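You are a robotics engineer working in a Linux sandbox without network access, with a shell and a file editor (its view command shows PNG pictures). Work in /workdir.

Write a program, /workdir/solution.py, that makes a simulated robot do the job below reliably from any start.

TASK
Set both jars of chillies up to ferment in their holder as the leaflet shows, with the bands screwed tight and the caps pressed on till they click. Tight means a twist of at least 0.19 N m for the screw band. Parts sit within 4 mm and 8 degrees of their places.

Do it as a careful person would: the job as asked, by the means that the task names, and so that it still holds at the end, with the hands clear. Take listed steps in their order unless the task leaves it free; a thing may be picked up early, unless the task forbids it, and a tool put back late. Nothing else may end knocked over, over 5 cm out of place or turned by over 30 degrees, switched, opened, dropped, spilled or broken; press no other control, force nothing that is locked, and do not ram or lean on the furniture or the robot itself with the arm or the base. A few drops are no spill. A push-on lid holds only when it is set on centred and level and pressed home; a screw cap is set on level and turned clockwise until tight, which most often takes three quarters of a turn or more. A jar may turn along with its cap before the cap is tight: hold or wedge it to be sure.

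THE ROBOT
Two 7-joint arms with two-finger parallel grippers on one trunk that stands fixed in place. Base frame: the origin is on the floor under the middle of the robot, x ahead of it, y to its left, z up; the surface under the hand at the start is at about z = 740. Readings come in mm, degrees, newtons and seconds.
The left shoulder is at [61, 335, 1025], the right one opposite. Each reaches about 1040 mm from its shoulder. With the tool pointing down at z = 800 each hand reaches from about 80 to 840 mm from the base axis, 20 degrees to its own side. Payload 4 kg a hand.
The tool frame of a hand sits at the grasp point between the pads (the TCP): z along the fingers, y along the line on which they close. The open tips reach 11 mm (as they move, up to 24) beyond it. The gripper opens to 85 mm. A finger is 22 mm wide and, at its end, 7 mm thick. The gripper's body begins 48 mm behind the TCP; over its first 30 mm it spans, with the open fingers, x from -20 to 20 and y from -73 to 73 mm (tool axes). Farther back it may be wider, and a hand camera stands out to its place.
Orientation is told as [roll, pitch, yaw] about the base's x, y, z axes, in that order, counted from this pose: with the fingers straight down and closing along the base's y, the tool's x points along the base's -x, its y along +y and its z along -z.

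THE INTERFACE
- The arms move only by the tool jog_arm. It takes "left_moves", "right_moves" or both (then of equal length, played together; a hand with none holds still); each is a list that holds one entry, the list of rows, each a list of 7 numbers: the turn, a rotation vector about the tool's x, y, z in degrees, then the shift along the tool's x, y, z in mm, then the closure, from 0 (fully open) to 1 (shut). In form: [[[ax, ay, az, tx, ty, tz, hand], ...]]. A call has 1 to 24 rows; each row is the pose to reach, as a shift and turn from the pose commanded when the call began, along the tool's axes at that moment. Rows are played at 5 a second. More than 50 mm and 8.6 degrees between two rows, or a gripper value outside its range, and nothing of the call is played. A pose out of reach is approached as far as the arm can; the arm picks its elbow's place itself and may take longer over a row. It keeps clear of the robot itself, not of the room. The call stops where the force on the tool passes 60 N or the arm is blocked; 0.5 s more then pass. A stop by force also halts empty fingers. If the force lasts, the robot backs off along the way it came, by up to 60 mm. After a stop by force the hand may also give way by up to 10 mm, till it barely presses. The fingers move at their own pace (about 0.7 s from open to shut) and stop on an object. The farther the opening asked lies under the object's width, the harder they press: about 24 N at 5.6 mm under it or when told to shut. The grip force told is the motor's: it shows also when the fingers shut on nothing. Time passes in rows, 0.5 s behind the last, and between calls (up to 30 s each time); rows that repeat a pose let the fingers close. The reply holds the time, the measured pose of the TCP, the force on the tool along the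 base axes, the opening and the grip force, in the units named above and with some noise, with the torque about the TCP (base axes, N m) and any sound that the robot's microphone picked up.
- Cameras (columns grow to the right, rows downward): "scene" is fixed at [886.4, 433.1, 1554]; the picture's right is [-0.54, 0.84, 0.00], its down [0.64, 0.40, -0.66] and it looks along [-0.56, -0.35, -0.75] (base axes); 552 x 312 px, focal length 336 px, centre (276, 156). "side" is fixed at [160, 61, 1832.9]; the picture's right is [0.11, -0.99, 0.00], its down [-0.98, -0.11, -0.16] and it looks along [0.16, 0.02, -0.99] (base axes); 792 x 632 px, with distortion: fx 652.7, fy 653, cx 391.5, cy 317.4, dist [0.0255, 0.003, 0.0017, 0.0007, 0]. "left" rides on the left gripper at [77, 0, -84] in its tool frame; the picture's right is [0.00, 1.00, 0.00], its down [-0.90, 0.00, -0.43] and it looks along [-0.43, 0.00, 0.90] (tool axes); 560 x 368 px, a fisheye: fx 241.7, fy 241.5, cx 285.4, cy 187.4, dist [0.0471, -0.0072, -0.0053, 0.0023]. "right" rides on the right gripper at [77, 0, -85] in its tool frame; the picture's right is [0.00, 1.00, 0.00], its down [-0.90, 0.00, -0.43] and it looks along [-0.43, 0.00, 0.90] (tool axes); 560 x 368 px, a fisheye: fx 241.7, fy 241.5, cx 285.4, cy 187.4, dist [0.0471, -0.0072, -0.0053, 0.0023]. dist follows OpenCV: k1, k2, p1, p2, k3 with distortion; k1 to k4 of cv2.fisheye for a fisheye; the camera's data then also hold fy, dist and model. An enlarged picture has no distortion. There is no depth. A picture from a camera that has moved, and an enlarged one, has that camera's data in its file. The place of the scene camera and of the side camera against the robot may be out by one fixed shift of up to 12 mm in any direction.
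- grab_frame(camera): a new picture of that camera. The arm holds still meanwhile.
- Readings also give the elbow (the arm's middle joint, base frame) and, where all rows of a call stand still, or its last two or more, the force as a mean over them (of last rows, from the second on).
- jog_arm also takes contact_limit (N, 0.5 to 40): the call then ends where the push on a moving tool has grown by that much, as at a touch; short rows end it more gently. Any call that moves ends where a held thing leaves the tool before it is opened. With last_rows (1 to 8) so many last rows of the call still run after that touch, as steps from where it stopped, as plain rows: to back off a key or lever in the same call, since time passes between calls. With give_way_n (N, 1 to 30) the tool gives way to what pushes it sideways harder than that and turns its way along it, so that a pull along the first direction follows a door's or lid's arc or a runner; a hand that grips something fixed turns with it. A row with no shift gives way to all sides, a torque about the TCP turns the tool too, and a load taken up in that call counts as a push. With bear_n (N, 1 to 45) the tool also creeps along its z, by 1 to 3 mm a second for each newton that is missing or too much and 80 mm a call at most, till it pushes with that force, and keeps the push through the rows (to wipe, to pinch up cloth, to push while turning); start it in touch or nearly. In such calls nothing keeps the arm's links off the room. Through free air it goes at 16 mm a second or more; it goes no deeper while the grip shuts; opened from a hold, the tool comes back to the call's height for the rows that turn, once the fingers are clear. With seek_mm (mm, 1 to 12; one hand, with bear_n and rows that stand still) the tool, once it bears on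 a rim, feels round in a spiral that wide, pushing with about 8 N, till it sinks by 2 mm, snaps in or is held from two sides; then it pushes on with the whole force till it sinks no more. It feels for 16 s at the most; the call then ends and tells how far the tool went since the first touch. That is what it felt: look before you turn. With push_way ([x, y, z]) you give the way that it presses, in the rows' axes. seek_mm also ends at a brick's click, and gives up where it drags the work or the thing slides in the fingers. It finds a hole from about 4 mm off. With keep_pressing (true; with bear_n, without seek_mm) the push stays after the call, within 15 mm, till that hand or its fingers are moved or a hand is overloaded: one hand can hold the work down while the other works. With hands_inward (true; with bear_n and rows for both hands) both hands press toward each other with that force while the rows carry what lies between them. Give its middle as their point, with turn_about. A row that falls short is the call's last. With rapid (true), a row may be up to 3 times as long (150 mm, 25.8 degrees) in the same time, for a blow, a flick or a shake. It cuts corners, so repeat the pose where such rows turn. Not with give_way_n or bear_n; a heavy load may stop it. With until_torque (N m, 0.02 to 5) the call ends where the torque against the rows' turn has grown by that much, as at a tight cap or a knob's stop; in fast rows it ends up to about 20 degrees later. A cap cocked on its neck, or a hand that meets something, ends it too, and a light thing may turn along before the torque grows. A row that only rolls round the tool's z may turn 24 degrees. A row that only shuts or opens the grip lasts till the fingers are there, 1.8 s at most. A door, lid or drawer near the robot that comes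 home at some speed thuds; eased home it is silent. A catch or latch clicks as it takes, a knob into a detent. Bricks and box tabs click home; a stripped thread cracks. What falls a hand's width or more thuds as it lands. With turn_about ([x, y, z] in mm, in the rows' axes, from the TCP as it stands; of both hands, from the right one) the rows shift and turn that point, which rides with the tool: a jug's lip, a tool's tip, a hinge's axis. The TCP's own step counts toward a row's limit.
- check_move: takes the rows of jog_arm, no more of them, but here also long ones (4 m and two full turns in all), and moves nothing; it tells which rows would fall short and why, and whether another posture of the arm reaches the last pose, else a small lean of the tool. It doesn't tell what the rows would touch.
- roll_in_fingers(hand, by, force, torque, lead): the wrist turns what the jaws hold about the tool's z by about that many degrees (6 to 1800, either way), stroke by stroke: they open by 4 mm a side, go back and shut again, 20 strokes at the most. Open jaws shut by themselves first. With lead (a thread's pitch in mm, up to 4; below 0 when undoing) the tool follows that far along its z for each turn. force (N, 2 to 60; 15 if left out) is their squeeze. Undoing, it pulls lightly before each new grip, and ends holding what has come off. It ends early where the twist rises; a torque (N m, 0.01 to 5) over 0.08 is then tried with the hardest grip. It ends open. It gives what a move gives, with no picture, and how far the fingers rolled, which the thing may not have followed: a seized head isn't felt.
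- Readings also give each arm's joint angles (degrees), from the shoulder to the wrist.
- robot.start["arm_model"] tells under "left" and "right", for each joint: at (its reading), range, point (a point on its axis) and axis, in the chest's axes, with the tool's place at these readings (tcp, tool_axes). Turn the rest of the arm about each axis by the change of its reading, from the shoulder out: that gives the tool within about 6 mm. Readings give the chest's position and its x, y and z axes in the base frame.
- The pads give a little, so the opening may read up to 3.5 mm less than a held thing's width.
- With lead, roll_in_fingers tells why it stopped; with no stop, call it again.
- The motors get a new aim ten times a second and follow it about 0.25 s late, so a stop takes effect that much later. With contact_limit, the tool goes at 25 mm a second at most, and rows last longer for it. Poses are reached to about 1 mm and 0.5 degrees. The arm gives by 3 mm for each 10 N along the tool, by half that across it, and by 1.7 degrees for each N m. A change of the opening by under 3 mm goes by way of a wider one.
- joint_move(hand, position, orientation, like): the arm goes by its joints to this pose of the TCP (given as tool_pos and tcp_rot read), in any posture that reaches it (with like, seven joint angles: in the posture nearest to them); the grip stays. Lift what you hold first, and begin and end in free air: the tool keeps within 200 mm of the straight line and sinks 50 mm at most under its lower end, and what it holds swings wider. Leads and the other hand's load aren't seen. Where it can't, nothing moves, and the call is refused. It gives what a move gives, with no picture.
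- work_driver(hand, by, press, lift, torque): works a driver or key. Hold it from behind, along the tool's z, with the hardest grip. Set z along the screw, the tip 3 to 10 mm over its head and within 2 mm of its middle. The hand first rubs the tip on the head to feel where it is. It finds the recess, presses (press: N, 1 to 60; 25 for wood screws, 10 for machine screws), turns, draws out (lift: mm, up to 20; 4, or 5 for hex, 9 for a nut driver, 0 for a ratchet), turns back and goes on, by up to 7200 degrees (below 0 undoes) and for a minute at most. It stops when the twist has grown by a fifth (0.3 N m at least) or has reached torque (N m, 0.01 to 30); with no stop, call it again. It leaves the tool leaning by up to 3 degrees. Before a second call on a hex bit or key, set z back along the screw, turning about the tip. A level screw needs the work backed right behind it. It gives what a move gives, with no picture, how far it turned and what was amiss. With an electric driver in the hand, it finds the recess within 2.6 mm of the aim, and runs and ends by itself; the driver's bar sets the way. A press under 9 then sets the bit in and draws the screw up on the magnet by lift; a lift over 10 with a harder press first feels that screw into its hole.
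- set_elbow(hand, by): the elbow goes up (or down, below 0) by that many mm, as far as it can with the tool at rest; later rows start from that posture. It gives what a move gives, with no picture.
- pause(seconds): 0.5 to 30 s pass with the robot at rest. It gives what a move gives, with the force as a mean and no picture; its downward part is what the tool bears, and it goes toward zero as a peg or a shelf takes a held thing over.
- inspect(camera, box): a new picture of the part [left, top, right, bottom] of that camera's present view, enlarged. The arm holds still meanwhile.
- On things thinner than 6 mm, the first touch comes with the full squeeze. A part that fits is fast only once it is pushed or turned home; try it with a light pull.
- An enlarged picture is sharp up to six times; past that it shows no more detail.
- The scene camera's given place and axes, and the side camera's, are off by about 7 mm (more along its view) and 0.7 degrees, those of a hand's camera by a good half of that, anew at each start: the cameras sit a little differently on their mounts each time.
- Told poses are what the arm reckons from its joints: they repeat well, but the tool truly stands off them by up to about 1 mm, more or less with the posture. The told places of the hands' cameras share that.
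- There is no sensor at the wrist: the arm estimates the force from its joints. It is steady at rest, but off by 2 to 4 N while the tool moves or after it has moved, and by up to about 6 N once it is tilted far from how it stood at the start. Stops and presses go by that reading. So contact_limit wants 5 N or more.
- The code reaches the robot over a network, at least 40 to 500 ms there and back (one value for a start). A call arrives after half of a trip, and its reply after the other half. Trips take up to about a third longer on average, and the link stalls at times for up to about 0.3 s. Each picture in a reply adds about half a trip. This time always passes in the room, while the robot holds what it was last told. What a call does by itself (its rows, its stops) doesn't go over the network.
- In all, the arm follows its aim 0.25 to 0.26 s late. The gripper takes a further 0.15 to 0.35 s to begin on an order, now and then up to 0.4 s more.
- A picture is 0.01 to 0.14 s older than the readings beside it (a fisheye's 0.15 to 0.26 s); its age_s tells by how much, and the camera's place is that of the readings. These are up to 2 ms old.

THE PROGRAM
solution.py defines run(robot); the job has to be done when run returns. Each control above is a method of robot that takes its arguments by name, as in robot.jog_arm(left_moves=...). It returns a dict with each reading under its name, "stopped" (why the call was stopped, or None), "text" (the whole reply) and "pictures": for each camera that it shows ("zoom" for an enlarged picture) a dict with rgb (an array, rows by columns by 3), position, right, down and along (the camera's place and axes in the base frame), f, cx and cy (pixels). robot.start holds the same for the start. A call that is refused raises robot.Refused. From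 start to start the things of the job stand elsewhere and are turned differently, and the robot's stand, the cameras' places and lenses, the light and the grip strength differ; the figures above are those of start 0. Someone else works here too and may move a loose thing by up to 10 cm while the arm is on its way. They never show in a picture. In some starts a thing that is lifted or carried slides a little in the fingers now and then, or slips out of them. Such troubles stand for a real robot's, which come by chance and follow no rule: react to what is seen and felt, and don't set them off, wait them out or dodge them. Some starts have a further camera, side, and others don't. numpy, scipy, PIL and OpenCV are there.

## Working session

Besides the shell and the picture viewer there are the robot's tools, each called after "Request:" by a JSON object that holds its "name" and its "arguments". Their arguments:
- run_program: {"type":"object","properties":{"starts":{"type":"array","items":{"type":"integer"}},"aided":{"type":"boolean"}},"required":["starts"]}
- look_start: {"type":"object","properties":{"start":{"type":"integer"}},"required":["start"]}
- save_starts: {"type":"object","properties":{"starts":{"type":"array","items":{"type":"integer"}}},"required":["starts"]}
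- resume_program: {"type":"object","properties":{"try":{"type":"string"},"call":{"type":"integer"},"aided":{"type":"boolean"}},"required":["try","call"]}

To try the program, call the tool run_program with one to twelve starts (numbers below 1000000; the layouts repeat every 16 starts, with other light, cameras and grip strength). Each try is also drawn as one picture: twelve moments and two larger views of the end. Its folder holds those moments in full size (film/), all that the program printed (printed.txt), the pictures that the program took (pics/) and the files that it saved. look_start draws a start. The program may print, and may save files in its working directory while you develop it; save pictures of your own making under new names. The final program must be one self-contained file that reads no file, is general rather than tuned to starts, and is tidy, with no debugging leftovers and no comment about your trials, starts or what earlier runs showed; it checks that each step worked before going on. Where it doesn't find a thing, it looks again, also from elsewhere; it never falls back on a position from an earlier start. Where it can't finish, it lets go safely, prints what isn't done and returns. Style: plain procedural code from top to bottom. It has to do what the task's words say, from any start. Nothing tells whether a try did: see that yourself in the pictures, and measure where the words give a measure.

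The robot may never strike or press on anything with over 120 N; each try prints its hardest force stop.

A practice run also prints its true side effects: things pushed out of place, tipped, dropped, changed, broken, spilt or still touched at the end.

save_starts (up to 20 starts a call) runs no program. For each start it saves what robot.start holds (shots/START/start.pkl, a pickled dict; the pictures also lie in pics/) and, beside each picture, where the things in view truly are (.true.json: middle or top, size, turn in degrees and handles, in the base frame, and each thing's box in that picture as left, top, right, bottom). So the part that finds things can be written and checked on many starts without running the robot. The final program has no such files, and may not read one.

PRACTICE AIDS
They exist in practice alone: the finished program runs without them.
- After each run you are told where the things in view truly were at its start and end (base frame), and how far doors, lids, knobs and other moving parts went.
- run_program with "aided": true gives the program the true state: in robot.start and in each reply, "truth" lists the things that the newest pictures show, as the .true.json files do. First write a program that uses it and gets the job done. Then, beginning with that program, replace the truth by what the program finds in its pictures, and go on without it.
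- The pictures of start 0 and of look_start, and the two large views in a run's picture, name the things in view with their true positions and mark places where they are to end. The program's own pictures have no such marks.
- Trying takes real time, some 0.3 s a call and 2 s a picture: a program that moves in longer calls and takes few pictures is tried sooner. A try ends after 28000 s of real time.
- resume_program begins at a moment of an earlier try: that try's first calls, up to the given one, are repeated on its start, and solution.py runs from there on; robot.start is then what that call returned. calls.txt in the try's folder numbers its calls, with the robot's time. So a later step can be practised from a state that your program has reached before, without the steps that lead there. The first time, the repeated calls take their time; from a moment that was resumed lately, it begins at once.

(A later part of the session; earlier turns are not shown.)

```bash
cd /workdir; wc -l dev/*.py; cat dev/a_head.py; cat dev/c_arm.py
```

```text
   133 dev/a_head.py
   404 dev/b_vis.py
   255 dev/c_arm.py
   686 dev/d_task.py
     5 dev/ed.py
    16 dev/mont.py
    40 dev/off.py
    38 dev/rp.py
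    13 dev/t_cal.py
    20 dev/t_close.py
    38 dev/t_col.py
    54 dev/t_dim.py
    17 dev/t_dim0.py
    14 dev/t_fing.py
     8 dev/t_j.py
    25 dev/t_surv.py
   109 dev/v0.py
    11 dev/wd.py
    77 dev/x_core.py
    54 dev/x_mech.py
    16 dev/x_run.py
   100 dev/z_debug.py
  2133 total
"""Sets two jars of chillies up to ferment, as the leaflet shows.

All lengths are mm and all angles degrees, in the robot's base frame. Every part is a body of
revolution: its pose is the centre of its foot (pos) and the direction from foot to top (axis).
"""
import cv2
import numpy as np
from scipy.optimize import least_squares
from scipy.spatial import cKDTree
from scipy.spatial.transform import Rotation

UP = np.array([0.0, 0.0, 1.0])
TABLE_Z, BOARD_Z, HOLDER_Z, POCKET_FLOOR_Z = 740.0, 750.0, 780.0, 762.0
HOLDER_HALF, POCKET_OFFSET, POCKET_RADIUS = (45.0, 105.0), 55.0, 30.0
# Scores of a fit: what will do for a part that is expected there, and what makes sure of one that is not.
GOOD_SCORE = .42
SURE_SCORES = {'red jar': .42, 'green jar': .42, 'weight': .68, 'lid': .7, 'band': .68, 'cup': .68, 'bell': .58, 'cap': .72}

# Colours as ranges of log(R/G), log(B/G) and brightness in a white-balanced picture.
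COLOURS = {
    'blue': ((-.32, -.13), (.15, .35), (.15, 9)),
    'pale': ((-.11, .08), (-.14, .13), (.42, 9)),
    'black': ((-.16, .10), (-.10, .20), (0, .40)),
    'gold': ((-.10, .16), (-.70, -.28), (.25, 9)),
    'yellow': ((.03, .30), (-9, -.48), (.25, 9)),
    'orange': ((.23, .90), (-9, .02), (.25, 9)),
    'red': ((.35, 9), (-.45, .25), (.10, 9)),
    'green': ((-9, -.13), (-9, .05), (.08, 9)),
}

# profile: the outer contour (r, z); rings: circular edges (r, z); walls: cylinder sides (r, z0, z1);
# solids: what hides edges (r0, r1, z0, z1); skin: (colour, r, z); spot: the telling face (colour, r0, r1, z);
# grip: the width there and the fingertips' height; seat: the height of its foot over the pocket's floor.
JAR = dict(profile=[(27, 0), (29.1, 3), (29.1, 80), (24.5, 100)], walls=[], solids=[(0, 29.1, 0, 70)],
           rings=[(29.2, 30), (29.2, 46), (25.5, 70), (21.5, 100)], colour_inside=[1, -1, 1, 1],
           grip=(58, 45), seat=0)
SHAPES = {
    'red jar': dict(JAR, tint='red tint', skin=[('red', 29.2, 38), ('red', 12, 70)], spot=('red', 0, 17, 78)),
    'green jar': dict(JAR, tint='green tint', skin=[('green', 29.2, 38), ('green', 12, 70)], spot=('green', 0, 17, 78)),
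    'weight': dict(profile=[(19.1, 0), (20.5, 1.4), (20.5, 9), (7, 9), (7, 26)], walls=[(7, 9, 25)],
                   rings=[(20.5, 9), (20.5, 1.4), (6, 26), (7, 9)], solids=[(0, 20.5, 1.4, 9), (0, 7, 9, 25)],
                   skin=[('pale', 17, 9), ('pale', 3, 26)], spot=('pale', 0, 18, 9), grip=(14, 16), seat=70),
    'lid': dict(profile=[(21, 0), (24.4, 6), (24.4, 9), (10, 9), (10, 24)], walls=[(10, 9, 24)],
                rings=[(24.4, 9), (24.4, 6), (10, 24), (10, 9)], solids=[(0, 24.4, 6, 9), (0, 10, 9, 24)],
                skin=[('pale', 20, 9), ('black', 6, 24)], spot=('black', 0, 9, 18), grip=(20, 12), seat=94),
    'grommet': dict(profile=[(10, 9), (10, 24)], walls=[(10, 9, 24)], rings=[(10, 24), (10, 9)],
                    solids=[(0, 10, 9, 24)], skin=[('black', 7, 24)]),
    'band': dict(profile=[(28.3, 0), (27.9, 16)], walls=[],
                 rings=[(27.85, 16), (19.8, 16), (28.3, 0)], solids=[(19.8, 27.9, 0, 16)],
                 skin=[('gold', 22.5, 16), ('gold', 25.5, 16)], spot=('gold', 21, 27, 16), grip=(56, 3), seat=96),
    'cup': dict(profile=[(4.7, 0), (4.7, 14), (11.7, 14), (16, 18.3), (16, 66)], walls=[(16, 18, 66), (4.7, 0, 12)],
                rings=[(15.9, 66), (14, 66), (4.05, 61), (16, 18.3), (11.7, 14), (4.6, 0)],
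                solids=[(14, 16, 18.3, 66), (0, 11.7, 14, 18.3)],
                skin=[('pale', 15, 66), ('pale', 2, 61), ('pale', 4.7, 6)], spot=('ridge', 13.5, 16.5, 66),
                grip=(32, 44), seat=103),
    'bell': dict(profile=[(10.9, 0), (10.9, 36)], walls=[(10.9, 2, 33)],
                 rings=[(9.6, 36), (10.9, 1)], solids=[(0, 10.9, 1, 33), (0, 9.6, 0, 36)],
                 skin=[('yellow', 6, 36), ('yellow', 10.9, 26)], spot=('yellow', 0, 9, 28), grip=(22, 24), seat=130),
    'cap': dict(profile=[(19.5, 0), (19, 12)], walls=[],
                rings=[(18.95, 12), (19.5, 0)], solids=[(0, 19, 0, 12)],
                skin=[('orange', 8, 12), ('orange', 16, 12)], spot=('orange', 0, 17, 12), grip=(39, 3), seat=160),
}
ON_EACH_JAR = ['weight', 'lid', 'band', 'cup', 'bell', 'cap']


class Mishap(Exception):
    """A step did not go as meant."""


class Elsewhere(Mishap):
    """A part has come to lie somewhere else, through no fault of the grasp that was chosen."""


# ---------------------------------------------------------------- geometry

def turn(vector):
    return Rotation.from_rotvec(vector, degrees=True).as_matrix()


def unit(v):
    return v / np.maximum(np.linalg.norm(v, axis=-1, keepdims=True), 1e-12)


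def heading(angle):
    return np.array([np.cos(np.radians(angle)), np.sin(np.radians(angle)), 0.0])


def bearing(v):
    return np.degrees(np.arctan2(v[1], v[0]))


def angle_between(a, b):
    return np.degrees(np.arctan2(np.linalg.norm(np.cross(a, b)), np.dot(a, b)))


def lean_to(axis):
    """The rotation vector that tips the vertical onto this axis."""
    return unit(np.cross(UP, axis)) * angle_between(UP, axis)


def circle(r, z, n):
    """Points on a circle about the z axis, and their tangents."""
    a = (np.arange(n) + .5) * 2 * np.pi / n
    return np.c_[r * np.cos(a), r * np.sin(a), np.full(n, z)], np.c_[-np.sin(a), np.cos(a), np.zeros(n)]


def height(kind):
    return SHAPES[kind]['profile'][-1][1]


def radius(kind):
    return max(r for r, _ in SHAPES[kind]['profile'])


def middle(part):
    return part['pos'] + part['axis'] * height(part['kind']) / 2


def top(part):
    return part['pos'] + part['axis'] * height(part['kind'])


def tilt(part):
    return angle_between(UP, part['axis'])


def surface(part):
    """Points all over the outside of a part."""
    profile = np.array(SHAPES[part['kind']]['profile'], float)
    rings = np.vstack([np.linspace(a, b, int(np.linalg.norm(b - a) / 7) + 2) for a, b in zip(profile, profile[1:])])
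    return np.vstack([circle(r, z, 24)[0] for r, z in rings]) @ turn(lean_to(part['axis'])).T + part['pos']



# ---------------------------------------------------------------- the arms
# A hand's pose is (x, y, z, yaw, lean): fingers down, turned by yaw, then tipped by the rotation vector lean.

DOWN = np.diag([-1.0, 1.0, -1.0])
WRIST_LENGTH, WRIST_NEAR, WRIST_REACH, YAW_RANGE = 309.5, 280.0, 715.0, 158.0
CAMERA_SIDE, CAMERA_BACK = 77.0, 84.5
EASY_POSTURE = [-20, 12, 0, 90, 0, 78, 0]


def pose_of(pos, yaw, lean=(0, 0, 0)):
    return np.r_[pos, yaw, lean].astype(float)


def frame_of(pose):
    return turn(pose[4:]) @ turn(pose[3] * UP) @ DOWN


def shifted(pose, shift):
    return np.r_[pose[:3] + shift, pose[3:]]


def pose_from(pos, frame, near_yaw):
    lean = lean_to(-frame[:, 2])
    yaw = bearing((turn(lean).T @ frame @ DOWN)[:, 0])
    return pose_of(pos, yaw + 360 * round((near_yaw - yaw) / 360), lean)


def easy_yaw(arm, pos):
    """The yaw at which the last joint is in the middle of its range."""
    return bearing(pos - arm['shoulder']) - 180


def possible_yaw(arm, pos, yaw):
    easy = easy_yaw(arm, pos)
    return easy + np.clip((yaw - easy + 180) % 360 - 180, -YAW_RANGE, YAW_RANGE)


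def wrist_offset(arm, pose):
    return pose[:3] - WRIST_LENGTH * frame_of(pose)[:, 2] - arm['shoulder']


def within_reach(arm, pose):
    """The pose, drawn towards the shoulder on its level as far as the arm's length needs."""
    offset = wrist_offset(arm, pose)
    excess = np.hypot(*offset[:2]) - np.sqrt(WRIST_REACH ** 2 - offset[2] ** 2)
    return shifted(pose, -max(excess, 0) * heading(bearing(offset)))


def fingertip(width):
    """How far the fingertips reach beyond the TCP at this opening."""
    return np.sqrt(55 ** 2 - (width / 2 - 7) ** 2) - 31.1


def note(arm, reply, near_yaw):
    side = arm['side']
    frame = Rotation.from_euler('xyz', reply[side + '_tcp_rot'], degrees=True).as_matrix() @ DOWN
    arm.update(pose=pose_from(reply[side + '_tool_pos'], frame, near_yaw),
               width=reply[side + '_gripper_width'], joints=reply[side + '_joint angles'])


def new_arm(robot, side):
    start, camera = robot.start, robot.start['pictures'][side]
    pos = np.array(start[side + '_tool_pos'], float)
    arm = dict(robot=robot, side=side, sign=1 if side == 'left' else -1, camera=camera, opening=85, held=None,
               mount=np.zeros(6), white=np.full(3, 200.0), parked=False, adrift=False, clicked=False)
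    arm['shoulder'] = np.array([61.0, 335.0 * arm['sign'], 1025.0])
    last_joint = start[side + '_joint angles'][6] * np.sign(start['arm_model'][side]['axis'][6][2])
    note(arm, start, easy_yaw(arm, pos) + last_joint)
    frame = frame_of(arm['pose'])
    arm.update(goal=arm['pose'], grasp=arm['pose'], eye=(camera['position'] - pos) @ frame,
               view=np.array([camera['right'], camera['down'], camera['along']]) @ frame)
    return arm


def path(start, waypoints, step=45, swing=8.3):
    """Poses through the waypoints in even steps, pausing for one step at each corner."""
    poses = []
    for end in waypoints:
        change = end - start
        n = max(np.linalg.norm(change[:3]) / step, (abs(change[3]) + np.linalg.norm(change[4:])) / swing)
        if n > 1e-3:
            poses += poses[-1:] + list(np.linspace(start, end, int(np.ceil(n)) + 1)[1:])
        start = end
    return poses or [start]


def rows_for(arm, poses):
    frame = frame_of(arm['goal'])
    rows = [[*Rotation.from_matrix(frame.T @ frame_of(pose)).as_rotvec(degrees=True),
             *((pose - arm['goal'])[:3] @ frame), 1 - arm['opening'] / 85] for pose in poses]
    return {arm['side'] + '_moves': [np.array(rows).tolist()]}


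def reachable(arm, waypoints):
    poses = path(arm['goal'], waypoints)
    poses = [poses[int(i)] for i in np.linspace(0, len(poses) - 1, min(24, len(poses)))]
    return 'every row is in reach' in arm['robot'].check_move(**rows_for(arm, poses))['text']


def move(arm, *waypoints, step=45, swing=8.3, hold=0, rough=False, **options):
    """Goes through the waypoints and returns the last reply; only a rough move may fall short of them.

    Options are those of jog_arm.
    """
    poses = path(arm['goal'], waypoints, step, swing)
    poses += poses[-1:] * hold
    arm['parked'] = False
    while poses:
        batch, poses, before = poses[:24], poses[24:], arm['goal']
        reply = arm['robot'].jog_arm(**rows_for(arm, batch), **options)
        arm['goal'] = batch[-1]
        note(arm, reply, (before[3] + batch[-1][3]) / 2)
        error, stopped = arm['pose'] - arm['goal'], reply['stopped'] or ''
        arm['clicked'] |= 'snap' in reply['text']
        if stopped or 'bear_n' in options or np.linalg.norm(error[:3]) > 3:
            arm.update(goal=arm['pose'], adrift=True)
        elif np.linalg.norm((arm['goal'] - before)[:3]) > 20 and not poses:
            arm.update(goal=arm['goal'] + (1 if arm['adrift'] else .3) * error, adrift=False)
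        if arm['held'] and arm['width'] < SHAPES[arm['held']['kind']]['grip'][0] - 7:
            kind, arm['held'] = arm['held']['kind'], None
            raise Elsewhere(f'the {kind} slipped out of the fingers')
        if 'left the tool' in stopped:
            return move(arm, *waypoints, step=step, swing=swing, hold=hold, rough=rough, **options)
        if stopped and not options:
            raise Mishap(f"the {arm['side']} arm {stopped}")
        fell_short = 'out of reach' in reply['text'] and np.linalg.norm(error[:3]) > 4 and 'bear_n' not in options
        if fell_short and not rough:
            raise Mishap(f"the {arm['side']} arm fell short")
        if stopped or fell_short:
            break
    return reply


def raised(arm, pose, level):
    """The pose lifted to this level, if it is lower."""
    return within_reach(arm, shifted(pose, max(level - pose[2], 0) * UP))


def set_fingers(arm, opening):
    arm['opening'] = min(opening, 85)
    move(arm, hold=1)


def carried(arm, pose=None):
    """The held part in the base frame, with the hand as it stands or at the given pose."""
    pose, held = arm['pose'] if pose is None else pose, arm['held']
    return dict(held, pos=pose[:3] + frame_of(pose) @ held['pos'], axis=frame_of(pose) @ held['axis'])


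def in_hand(arm, part):
    frame = frame_of(arm['pose'])
    return dict(part, pos=(part['pos'] - arm['pose'][:3]) @ frame, axis=part['axis'] @ frame)


def snapshot(arm, point, half):
    """An enlarged picture from the hand of what lies within half (mm) of the point, with the fingers masked."""
    camera, pos, frame = arm['camera'], arm['pose'][:3], frame_of(arm['pose'])
    ray = arm['view'] @ ((point - pos) @ frame - arm['eye'])
    centre = [camera['cx'], camera['cy']] + unit(ray[:2]) * camera['f'] * np.radians(angle_between(UP, ray)) * 1.01
    span, size = max(camera['f'] * np.arctan(half / np.linalg.norm(ray)), 48), np.array(camera['rgb'].shape[1::-1])
    centre = np.clip(centre, 20, size - 20)
    box = np.r_[np.maximum(centre - span, 0), np.minimum(centre + span, size)].astype(int).tolist()
    raw = arm['robot'].inspect(camera=arm['side'], box=box)['pictures']['zoom']
    pic = remounted(prepare(raw, arm['white']), arm['mount'])
    inner, tip = arm['width'] / 2 - 1, fingertip(arm['width'])
    for side in (-1, 1):
        for half_width, thickness, end in ((12, 16, tip + 1), (20, 40, tip - 30)):
            corners = [[x, side * y, z] for x in (-half_width, half_width) for y in (inner, inner + thickness)
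                       for z in (end, -60)]
            hide(pic, corners @ frame.T + pos)
    return pic


def view_pose(arm, point, yaw, length, slant):
    """A pose from which the camera sees the point at this length, so many degrees off the vertical."""
    yaw, slant = possible_yaw(arm, point, yaw), np.radians(slant)
    shift = (CAMERA_SIDE - length * np.sin(slant)) * heading(yaw) + (length * np.cos(slant) - CAMERA_BACK) * UP
    return within_reach(arm, pose_of(point + shift, yaw))


# ---------------------------------------------------------------- keeping clear

def obstacles(world, but=None):
    """Points (x, y, z, wanted clearance) on everything that stands around, but for one part."""
    parts = [part for part in world['loose'] if not (but and overlap(part, but))]
    parts += [part for stack in world['stacks'] for part in stack['parts']]
    holder = on_holder(world['holder'], plan_grid((0, 0), HOLDER_HALF, 5).reshape(-1, 3))
    return np.vstack([world['fixtures'], with_margin(holder, 5)] + [with_margin(surface(part), 7) for part in parts])


def room(cloud, pose, opening, width, load=None):
    """The hand's least distance from the points, as a share of the clearance that each wants.

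    The fingers sweep from the opening to the width; load holds the points of a held part in the tool frame.
    """
    x, y, z = ((cloud[:, :3] - pose[:3]) @ frame_of(pose)).T
    y, tip, outer = np.abs(y), fingertip(width), opening / 2
    blocks = [(np.abs(x) - 11, width / 2 - y, y - outer - 7, z - tip),
              (np.abs(x) - 9, width / 2 - y, y - outer - 13, z - tip + 7),
              (np.abs(x) - 16, y - outer - 24, z - tip + 36),
              (np.abs(x) - 20, y - 73, z + 45),
              (np.hypot(x, y) - 48, z + 72),
              (np.abs(x - 60) - 42, y - 28, z + 66)]
    if load is not None:
        blocks.append((load[:, 0].min() - x, x - load[:, 0].max(), y - load[:, 1].max(), z - load[:, 2].max()))
    return (np.min([np.max(block, 0) for block in blocks], 0) / cloud[:, 3]).min()


def wrist_fits(arm, world, pose):
    """Whether the wrist is at a possible length from the shoulder, and not far out past either end of the board."""
    offset, ends = wrist_offset(arm, pose), world['board'][np.abs(world['board'][:, 1]) > .7]
    beyond = (ends[:, :2] @ (arm['shoulder'] + offset)[:2] - ends[:, 2]).max()
    return WRIST_NEAR < np.linalg.norm(offset) < WRIST_REACH + 10 and beyond < 170


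def route(arm, world, pose):
    """Waypoints up, across and down to the pose, on the lowest level where hand and load are clear."""
    start, cloud = arm['goal'], obstacles(world) + [0, 0, 0, 12]
    load = surface(arm['held']) if arm['held'] else None
    width = arm['width'] if arm['held'] else max(arm['width'], arm['opening'])
    for z in max(start[2], pose[2]) + np.arange(0, 260, 13):
        a, b = raised(arm, start, z), raised(arm, pose, z)
        if z > 1080 or all(room(cloud, between, width, 0, load) > 1 for between in path(a, [b], 20, 12)):
            break
    return [a, b, pose]


def travel(arm, world, pose):
    move(arm, *route(arm, world, pose), step=35 if arm['held'] else 45, hold=2)


def wound_up(arm):
    """Whether the elbow has wandered so far round that the shoulder may come to its end."""
    return abs(arm['joints'][2]) > 60


def park(arm):
    if not arm['parked']:
        place, goal = np.array([430.0, 470 * arm['sign'], 1080]), arm['goal']
        easy = easy_yaw(arm, place)
        move(arm, raised(arm, goal, 1040), pose_of(place, np.clip(goal[3], easy - 120, easy + 120)), rough=True)
        if wound_up(arm):
            reply = arm['robot'].joint_move(hand=arm['side'], position=place.tolist(), like=EASY_POSTURE,
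                                            orientation=[0, 0, float((easy + 180) % 360 - 180)])
            note(arm, reply, easy)
            arm.update(goal=arm['pose'], adrift=True)
        arm['parked'] = True


def make_way(arms, arm):
    for other in arms:
        if other is not arm or wound_up(arm):
            park(other)
```

```bash
cd /workdir; cat dev/b_vis.py
```

```text
# ---------------------------------------------------------------- pictures

def remounted(pic, mount):
    """The picture with its camera shifted and turned by the mounting error."""
    return {**pic, 'eye': pic['eye'] + mount[:3] @ pic['axes'], 'axes': turn(mount[3:6]) @ pic['axes']}


def prepare(raw, white):
    """A white-balanced picture with its pinhole camera."""
    u, _, vt = np.linalg.svd(np.array([raw['right'], raw['down'], raw['along']]))
    image = cv2.GaussianBlur((raw['rgb'] / white).astype(np.float32), (0, 0), .8)
    smooth = cv2.GaussianBlur(image, (0, 0), .8) + .03
    tones = np.log(smooth[..., 0] / smooth[..., 1]), np.log(smooth[..., 2] / smooth[..., 1]), smooth.max(2) - .03
    return dict(image=image, tones=tones, eye=np.array(raw['position'], float), axes=u @ vt, f=raw['f'],
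                centre=np.array([raw['cx'], raw['cy']]) - .5, clear=np.ones(image.shape[:2], np.float32), layers={})


def project(pic, points):
    c = (points - pic['eye']) @ pic['axes'].T
    return c[..., :2] / np.maximum(c[..., 2:], 1) * pic['f'] + pic['centre']


def hide(pic, points):
    """Masks what these points cover in the picture."""
    cv2.fillConvexPoly(pic['clear'], cv2.convexHull(project(pic, points).astype(np.int32)), 0)


def sample(image, uv, border=cv2.BORDER_CONSTANT):
    uv = uv.astype(np.float32)
    return cv2.remap(image, uv[..., 0], uv[..., 1], cv2.INTER_LINEAR, borderMode=border)


def layer(pic, name):
    """How much each pixel shows a colour, a thin bright line, or a jar's tint."""
    if name not in pic['layers']:
        red, blue, _ = pic['tones']
        if name == 'ridge':
            size = 2 * int(3 * pic['f'] / (pic['eye'][2] - HOLDER_Z)) + 1
            value = np.minimum(6 * cv2.morphologyEx(pic['image'].min(2), cv2.MORPH_TOPHAT, np.ones((size, size))), 1)
        elif name == 'red tint':
            value = np.clip(red - .3, 0, .5)
        elif name == 'green tint':
            value = np.clip(-red - .5 * np.maximum(blue, -.4) - .15, 0, .4)
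        else:
            value = np.all([(t > low) & (t < high) for t, (low, high) in zip(pic['tones'], COLOURS[name])], 0)
        pic['layers'][name] = value.astype(np.float32)
    return pic['layers'][name]


def plan_grid(centre, half, step):
    x, y = np.meshgrid(*[c + np.arange(-h, h + 1, step) for c, h in zip(centre[:2], half)])
    return np.dstack([x, y, np.zeros_like(x)])


def from_above(pic, image, grid, z):
    """The image laid onto the level plane z."""
    return sample(image * pic['clear'], project(pic, grid + z * UP))


def across(pic, points, tangents):
    """Where outline points lie in the picture, with the directions along and across the outline."""
    uv = project(pic, points)
    along = unit(project(pic, points + .1 * tangents) - uv)
    return uv, along, along[:, ::-1] * [1, -1]


def contrast(difference, sense):
    return np.linalg.norm(difference, axis=2) if sense is None else np.maximum(difference * sense[:, None], 0)


def find_edges(pic, points, tangents, image, sense, reach):
    """The best edge within reach (pixels) of each outline point: place, normal and weight."""
    uv, along, normal = across(pic, points, tangents)
    step = .5 if reach < 6 else 1.0
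    s = np.arange(-reach - 1, reach + 1.01, step)
    line = uv[:, None] + s[:, None] * normal[:, None]
    profile = sum(sample(image, line + a * along[:, None], cv2.BORDER_REPLICATE) for a in (-1.5, 0, 1.5)) / 3
    g = 100 * contrast(profile[:, 2:] - profile[:, :-2], sense) / step
    s = s[1:-1]
    peak = g * (g >= np.roll(g, 1, 1)) * (g >= np.roll(g, -1, 1))
    k = 1 + np.argmax((np.sqrt(peak) * np.exp(-.7 * (s / reach) ** 2))[:, 1:-1], axis=1)
    i = np.arange(len(k))
    before, crest, after = g[i, k - 1], g[i, k], g[i, k + 1]
    shift = s[k] + step * np.clip(.5 * (before - after) / np.minimum(before - 2 * crest + after, -1e-6), -1, 1)
    weight = np.clip((peak[i, k] - 1) / 4, 0, 1) * (sample(pic['clear'], uv[None])[0] > .99)
    return uv + shift[:, None] * normal, normal, weight


# ---------------------------------------------------------------- fitting the parts

def in_sight(shape, points, eye):
    """Which points of a part its own body does not hide; all in the part's frame."""
    ray = points[:, None] + unit(eye - points)[:, None] * np.r_[np.arange(.8, 6, .6), np.arange(6, 70, 2)][:, None]
    r, z = np.hypot(ray[..., 0], ray[..., 1]), ray[..., 2]
    hidden = [((r > r0 + .1 * np.sign(r0 - .01)) & (r < r1 - .1) & (z > z0 + .1) & (z < z1 - .1)).any(1)
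              for r0, r1, z0, z1 in shape['solids']]
    return ~np.any(hidden, 0)


def outline(pic, part):
    """The part's visible edges (points, tangents), the image that shows them, and their sense in it."""
    shape, frame = SHAPES[part['kind']], turn(lean_to(part['axis']))
    eye = (pic['eye'] - part['pos']) @ frame
    curves = [circle(r, z, max(16, int(2.4 * r))) for r, z in shape['rings']]
    aside = np.hypot(*eye[:2])
    for r, z0, z1 in shape['walls']:
        if aside > 1.05 * r:
            z = np.linspace(z0, z1, int((z1 - z0) / 2.6) + 2)[1:-1, None]
            for side in (-1, 1):
                way = bearing(eye) + side * np.degrees(np.arccos(r / aside))
                curves.append((r * heading(way) + z * UP, UP + 0 * z))
    points, tangents = np.vstack([c[0] for c in curves]), np.vstack([c[1] for c in curves])
    keep, image, sense = in_sight(shape, points, eye), pic['image'], None
    if 'tint' in shape:
        # A jar shows its label from the front, and its chillies in full colour only through the mouth.
        r_chillies, r_mouth = (np.hypot(*(eye + (points - eye) * ((z - eye[2]) / (points[:, 2:] - eye[2])))[:, :2].T)
                               for z in (70, 100))
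        facing = (unit(points[:, :2]) * unit(eye - points)[:, :2]).sum(1) > .06
        keep &= np.where(points[:, 2] < 50, facing, (r_chillies < 25.6) & (r_mouth < 21.6))
        image, sense = layer(pic, shape['tint']), np.repeat(shape['colour_inside'], [len(c[0]) for c in curves])[keep]
    return points[keep] @ frame.T + part['pos'], tangents[keep] @ frame.T, image, sense


def pixels_per_mm(pic, part):
    return pic['f'] / np.linalg.norm(pic['eye'] - middle(part))


def match(pic, part, reach):
    """The part's outline points and the edges found within reach (mm) of them."""
    curve, pixels = outline(pic, part), max(1.5, np.round(reach * pixels_per_mm(pic, part)))
    return curve[0], pixels, *find_edges(pic, *curve, pixels)


def slide(pic, part, span):
    """The part shifted on the level, by up to span, to where its outline meets the most contrast."""
    points, tangents, image, sense = outline(pic, part)
    shifts = plan_grid((0, 0), (span, span), 1.5).reshape(-1, 3)
    uv = project(pic, points[:, None] + shifts)
    step = across(pic, points, tangents)[2][:, None] * 1.2 * pixels_per_mm(pic, part)
    votes = contrast(sample(image, uv + step, cv2.BORDER_REPLICATE) - sample(image, uv - step, cv2.BORDER_REPLICATE), sense)
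    return dict(part, pos=part['pos'] + shifts[np.argmax((np.minimum(votes, .15) * sample(pic['clear'], uv)).sum(0))])


def rate(pic, part):
    """How well the picture shows the part's edges, and its colours, at this pose; each from 0 to 1."""
    shape, frame = SHAPES[part['kind']], turn(lean_to(part['axis']))
    points, reach, edges, _, weight = match(pic, part, .5)
    uv = project(pic, points)
    shown = sample(pic['clear'], uv[None])[0] > .99
    if shown.mean() < .4:
        return 0.0, 0.0
    on_edge = np.sqrt(weight) * (np.linalg.norm(edges - uv, axis=1) < .75 * reach)
    colours = []
    for colour, r, z in shape['skin']:
        points = circle(r, z, 32)[0]
        uv = project(pic, points @ frame.T + part['pos'])[None]
        keep = in_sight(shape, points, (pic['eye'] - part['pos']) @ frame) & (sample(pic['clear'], uv)[0] > .99)
        if keep.sum() > 4:
            colours.append(sample(layer(pic, colour), uv)[0, keep].mean())
    return on_edge[shown].mean(), min(1, 1.25 * np.mean(colours or [0]))


def fit(pics, part, reach=3.0, slack=(30, 10, 20)):
    """Moves a part onto its edges in the pictures; slack is how far it may go sideways, up and in tilt."""
    first, part = part, dict(part)
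    stiffness = np.square(3 / np.array([slack[0], slack[0], slack[1]] + [np.radians(slack[2])] * 3))
    for near in [r for r in (8, 5.5, 4, 3, 2, 1.3, .8, .5, .4) if r <= reach]:
        rows, gaps, weights, scales = [], [], [], []
        for pic in pics:
            points, pixels, edges, normal, weight = match(pic, part, near)
            c = (points - pic['eye']) @ pic['axes'].T
            pull = np.c_[normal, -(normal * c[:, :2]).sum(1) / c[:, 2]] * (pic['f'] / c[:, 2:]) @ pic['axes']
            rows.append(np.c_[pull, np.cross(points - part['pos'], pull)])
            gaps.append(((edges - project(pic, points)) * normal).sum(1))
            weights.append(weight)
            scales.append(np.full(len(weight), max(.7, pixels / 3)))
        rows, gaps, weights, scales = (np.concatenate(a) for a in (rows, gaps, weights, scales))
        strayed = np.r_[part['pos'] - first['pos'], np.cross(first['axis'], part['axis'])]
        x = np.zeros(6)
        for _ in range(5):
            w = weights / (1 + ((rows @ x - gaps) / scales) ** 2) / scales ** 2
            x = np.linalg.solve(rows.T @ (w[:, None] * rows) + np.diag(stiffness), rows.T @ (w * gaps) - stiffness * strayed)
        part.update(pos=part['pos'] + x[:3], axis=turn(np.degrees(x[3:])) @ part['axis'])
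    edges, colours = np.mean([rate(pic, part) for pic in pics], 0)
    return dict(part, edges=edges, colours=colours, score=edges * (.5 + .5 * colours))


def spots(pic, face, grid, allowed):
    """Places, best first, where the picture shows this face of a part."""
    colour, r0, r1, z = face
    step = grid[0, 1, 0] - grid[0, 0, 0]
    r = np.hypot(*np.mgrid[-20:21, -20:21]) * step
    inside, around = (r >= r0) & (r <= r1), (r > r1 + 3) & (r < r1 + 8) | (r < r0 - 3)
    plane = from_above(pic, layer(pic, colour), grid, BOARD_Z - 3 + z)
    response = cv2.filter2D(plane, -1, inside / inside.sum() - around / around.sum())
    peaks = np.argwhere(allowed & (response > .2) & (response == cv2.dilate(response, np.ones((15, 15)))))
    peaks = sorted(peaks, key=lambda p: -response[tuple(p)])[:10]
    return [grid[tuple(p)] + (BOARD_Z - 3 + z) * UP for p in peaks]


def ground(board, points):
    """The height of the board or the table under these points."""
    return np.where((points[..., :2] @ board[:, :2].T < board[:, 2]).all(-1), BOARD_Z, TABLE_Z)


def hover_gap(board, part):
    """How far the part floats above the ground; negative if it sinks in."""
    points = surface(part)
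    return (points[:, 2] - ground(board - [0, 0, 3], points)).min()


def settled(board, part, eye):
    """The part moved along the line of sight until it rests on the ground."""
    ray = middle(part) - eye
    return dict(part, pos=part['pos'] - ray * hover_gap(board, part) / ray[2])


def resting_poses(board, kind, spot, lying):
    """The ways a part seen at this spot may rest: upright, tipped off the edge of the board, or lying."""
    axes = [heading(way) for way in range(0, 360, 30)] if lying else [UP]
    if kind == 'bell':
        axes += [heading(way) for way in range(0, 180, 30)]
    elif kind != 'cup':
        outside = board[:, :2] @ spot[:2] - board[:, 2]
        ways = [np.r_[edge[:2], 0] for edge, d in zip(board, outside) if -15 < d < radius(kind) + 15]
        ways += [unit(sum(ways))] if len(ways) > 1 else []
        tilts = (11, 17) if 'jar' in kind else (13, 21, 29)
        axes += [unit(UP + way * np.tan(np.radians(t))) for way in ways for t in tilts]
    return [dict(kind=kind, pos=spot - axis * (SHAPES[kind]['spot'][3] if axis[2] else height(kind) / 2), axis=axis)
            for axis in axes]


def fit_on_ground(pic, world, guess):
    """The fit of a part that rests on the ground near the guess; it counts less if it floats, and not in the holder."""
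    board, tipped = world['board'], tilt(guess) > 4
    part = settled(board, slide(pic, settled(board, guess, pic['eye']), 12), pic['eye'])
    part = fit([pic], part, 3, (30, 3, 8 if tipped else 3))
    part['score'] -= min(.15, .025 * max(0, abs(hover_gap(board, part)) - 2)) + .03 * tipped
    part['score'] *= off_holder(world['holder'], surface(part), -7).all()
    return part


def best_of(parts):
    return max(parts, key=lambda part: part['score'])


def open_ground(world, grid):
    """Where loose parts can be: on or beside the board, but not on the holder or the leaflet."""
    board, leaflet = world['board'], world['leaflet']
    allowed = ((grid[..., :2] @ board[:, :2].T - board[:, 2]).max(-1) < 150) & off_holder(world['holder'], grid, 0)
    if leaflet:
        depth, across_it = grid @ heading(leaflet['way']), grid @ heading(leaflet['way'] + 90)
        allowed &= (depth < leaflet['foot']) | (across_it < leaflet['ends'][0]) | (across_it > leaflet['ends'][1])
    return allowed


def detect(pic, world, kind, grid, lying=False):
    """Whatever looks like a part of this kind on the ground; cups are sought either standing or lying."""
    face = ('pale', 0, 13, 16) if lying else SHAPES[kind]['spot']
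    return [best_of([fit_on_ground(pic, world, guess) for guess in resting_poses(world['board'], kind, spot, lying)])
            for spot in spots(pic, face, grid, open_ground(world, grid))]


def distance(a, b):
    return np.linalg.norm((middle(a) - middle(b))[:2])


def overlap(a, b):
    return distance(a, b) < max(.7 * (radius(a['kind']) + radius(b['kind'])), 21)


def beside(points, part, margin):
    """Which points lie, seen from above, at least this far from the part."""
    return cKDTree(surface(part)[:, :2]).query(points[..., :2], distance_upper_bound=margin)[0] > margin


# ---------------------------------------------------------------- holder, board and leaflet

def disc(size):
    return cv2.getStructuringElement(cv2.MORPH_ELLIPSE, (size, size))


def regions(mask, grid):
    """The contours (x, y) of a mask's regions, largest first."""
    contours = cv2.findContours(mask.astype(np.uint8), cv2.RETR_EXTERNAL, cv2.CHAIN_APPROX_NONE)[0]
    return [grid[c[:, 0, 1], c[:, 0, 0], :2].astype(np.float32) for c in sorted(contours, key=cv2.contourArea)[::-1]]


def spot_holder(pic):
    """A rough (x, y, yaw) of the holder, a white block of known size; None if it does not show."""
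    grid = plan_grid(pic['eye'], (450, 450), 3)
    plane = from_above(pic, pic['image'].min(2), grid, HOLDER_Z)
    best, least = None, 45
    for level in np.percentile(plane[plane > 0], range(40, 96, 5)):
        for contour in regions(cv2.morphologyEx(np.uint8(plane > level), cv2.MORPH_OPEN, np.ones((9, 9))), grid):
            (x, y), (a, b), angle = cv2.minAreaRect(contour)
            misfit = abs(min(a, b) - 2 * HOLDER_HALF[0]) + abs(max(a, b) - 2 * HOLDER_HALF[1])
            misfit += 100 * (1 - cv2.contourArea(contour) / max(a * b, 1))
            if misfit < least:
                best, least = np.array([x, y, (angle + (90 if a > b else 0) + 90) % 180 - 90]), misfit
    return best


def on_holder(holder, points):
    """Points given from the middle of the holder's top, in the base frame."""
    return np.asarray(points, float) @ turn(holder[2] * UP).T + [holder[0], holder[1], HOLDER_Z]


def off_holder(holder, points, margin):
    return (np.abs((points - on_holder(holder, [0, 0, 0])) @ turn(holder[2] * UP))[..., :2] - HOLDER_HALF).max(-1) > margin


def fit_holder(pics, holder, reach, mount_free=False):
    """Fits the holder's (x, y, yaw) to edges within reach (pixels), and if asked the camera's mounting error."""
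    along, curves = np.linspace(-.93, .93, 30)[:, None], []
    for side in (-1, 1):
        rim, tangents = circle(POCKET_RADIUS, 0, 48)
        curves.append((rim + [0, side * POCKET_OFFSET, 0], tangents))
        for out, way, (a, b) in ((0, 90, HOLDER_HALF), (90, 0, HOLDER_HALF[::-1])):
            curves.append((side * a * heading(out) + along * b * heading(way), heading(way) + 0 * along))
    points, tangents = np.vstack([c[0] for c in curves]), np.vstack([c[1] for c in curves])
    stiffness = np.r_[2, 2, 2, 20, 20, 20] * (1 if mount_free else 1e3)
    x = np.r_[np.zeros(6), holder]
    for near in [r for r in (24, 16, 10, 6, 3, 2) if r <= reach]:
        found = [find_edges(remounted(pic, x), on_holder(x[6:], points), tangents @ turn(x[8] * UP).T,
                            pic['image'], None, near) for pic in pics]

        def gaps(x):
            return np.concatenate([((project(remounted(pic, x), on_holder(x[6:], points)) - edges) * normal).sum(1)
                                   for pic, (edges, normal, _) in zip(pics, found)])

        def cost(x):
            r = weights * gaps(x) / scale
            return np.r_[np.sign(r) * scale * np.sqrt(np.log1p(r * r)), x[:6] * stiffness]

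        weights, scale = np.concatenate([f[2] for f in found]), max(1, near / 3)
        x = least_squares(cost, x).x
    return x[:6], x[6:], np.mean((np.abs(gaps(x)) < 1.5) & (weights > .3))


def shared_view(pics, colour, grid):
    """Where every picture that covers a place of the board's level shows this colour."""
    seen = np.array([from_above(pic, 1.0, grid, BOARD_Z - 1) > .99 for pic in pics])
    shows = np.array([from_above(pic, layer(pic, colour), grid, BOARD_Z - 1) > .5 for pic in pics])
    return seen.any(0) & (shows | ~seen).all(0), (shows & seen).any(0)


def find_board(pics, grid):
    """The blue board's four edges, each as its outward normal (x, y) and its offset."""
    blue = cv2.morphologyEx(np.uint8(shared_view(pics, 'blue', grid)[1]), cv2.MORPH_OPEN, disc(7))
    contour = regions(cv2.morphologyEx(blue, cv2.MORPH_CLOSE, disc(7)), grid)[0]
    corners, edges = cv2.boxPoints(cv2.minAreaRect(contour)), []
    for a, b in zip(corners, np.roll(corners, 1, 0)):
        normal = unit((a + b) / 2 - corners.mean(0))
        dx, dy, x, y = cv2.fitLine(contour[(a - contour) @ normal < 15], cv2.DIST_L1, 0, .01, .01)[:, 0]
        normal = np.array([dy, -dx]) * np.sign(np.dot([dy, -dx], normal))
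        edges.append([*normal, normal @ [x, y] + 1])
    return np.array(edges, float)


def find_leaflet(pics, grid, holder):
    """The standing leaflet's foot: the way it faces from the holder, its offset that way, and its two ends."""
    pale = shared_view(pics, 'pale', grid)[0] & (grid[..., 0] > holder[0] + HOLDER_HALF[0] + 20)
    pale = cv2.morphologyEx(cv2.morphologyEx(np.uint8(pale), cv2.MORPH_OPEN, disc(5)), cv2.MORPH_CLOSE, disc(9))
    sheets = [contour for contour in regions(pale, grid) if cv2.contourArea(contour) > 8000]
    if not sheets:
        return None
    contour = min(sheets, key=lambda c: np.linalg.norm(c - holder[:2], axis=1).min())
    depths = {way: contour @ heading(way)[:2] for way in range(-45, 46)}
    lines = [(way, depths[way].min() + d) for way in depths for d in range(2, 60, 2)]
    way, foot = max(lines, key=lambda line: (np.abs(depths[line[0]] - line[1]) < 3).sum())
    along = contour[np.abs(depths[way] - foot) < 6] @ heading(way + 90)[:2]
    return dict(way=way, foot=foot - 2, ends=(along.min() - 15, along.max() + 15))


def find_fixtures(pics, grid, world):
    """Points (x, y, z, wanted clearance) on the low white things around, and on the leaflet."""
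    front, leaflet = world['board'][np.argmin(world['board'][:, 0])], world['leaflet']
    pale = shared_view(pics, 'pale', grid)[0] & open_ground(world, grid) & off_holder(world['holder'], grid, 14)
    pale &= grid[..., :2] @ front[:2] < front[2]
    for part in world['loose']:
        pale &= beside(grid, part, 12)
    pale = cv2.morphologyEx(np.uint8(pale), cv2.MORPH_OPEN, disc(5))
    fixtures = [with_margin(grid[::2, ::2][pale[::2, ::2] > 0] + (BOARD_Z + 17) * UP, 5)]
    if leaflet:
        s, z = (a.reshape(-1, 1) for a in np.mgrid[leaflet['ends'][0]:leaflet['ends'][1] + 5:10, 0:271:10])
        wall = s * heading(leaflet['way'] + 90) + (leaflet['foot'] + .33 * z) * heading(leaflet['way'])
        fixtures.append(with_margin(wall + (TABLE_Z + z) * UP, 16))
    return np.vstack(fixtures)


def with_margin(points, margin):
    return np.c_[points, np.full(len(points), margin)]


def red_side(pic, holder):
    """From -1 to 1: whether the labels on the holder's front put the red jar on the right or the left."""
    y, z = np.meshgrid(np.arange(35, 76, 2), np.arange(-20, -9, 2))
    votes = 0
    for side in (-1, 1):
        uv = project(pic, on_holder(holder, np.dstack([0 * y - HOLDER_HALF[0], side * y, z])))
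        votes += side * (sample(layer(pic, 'red'), uv) - sample(layer(pic, 'green'), uv)).mean() / 2
    return votes
```

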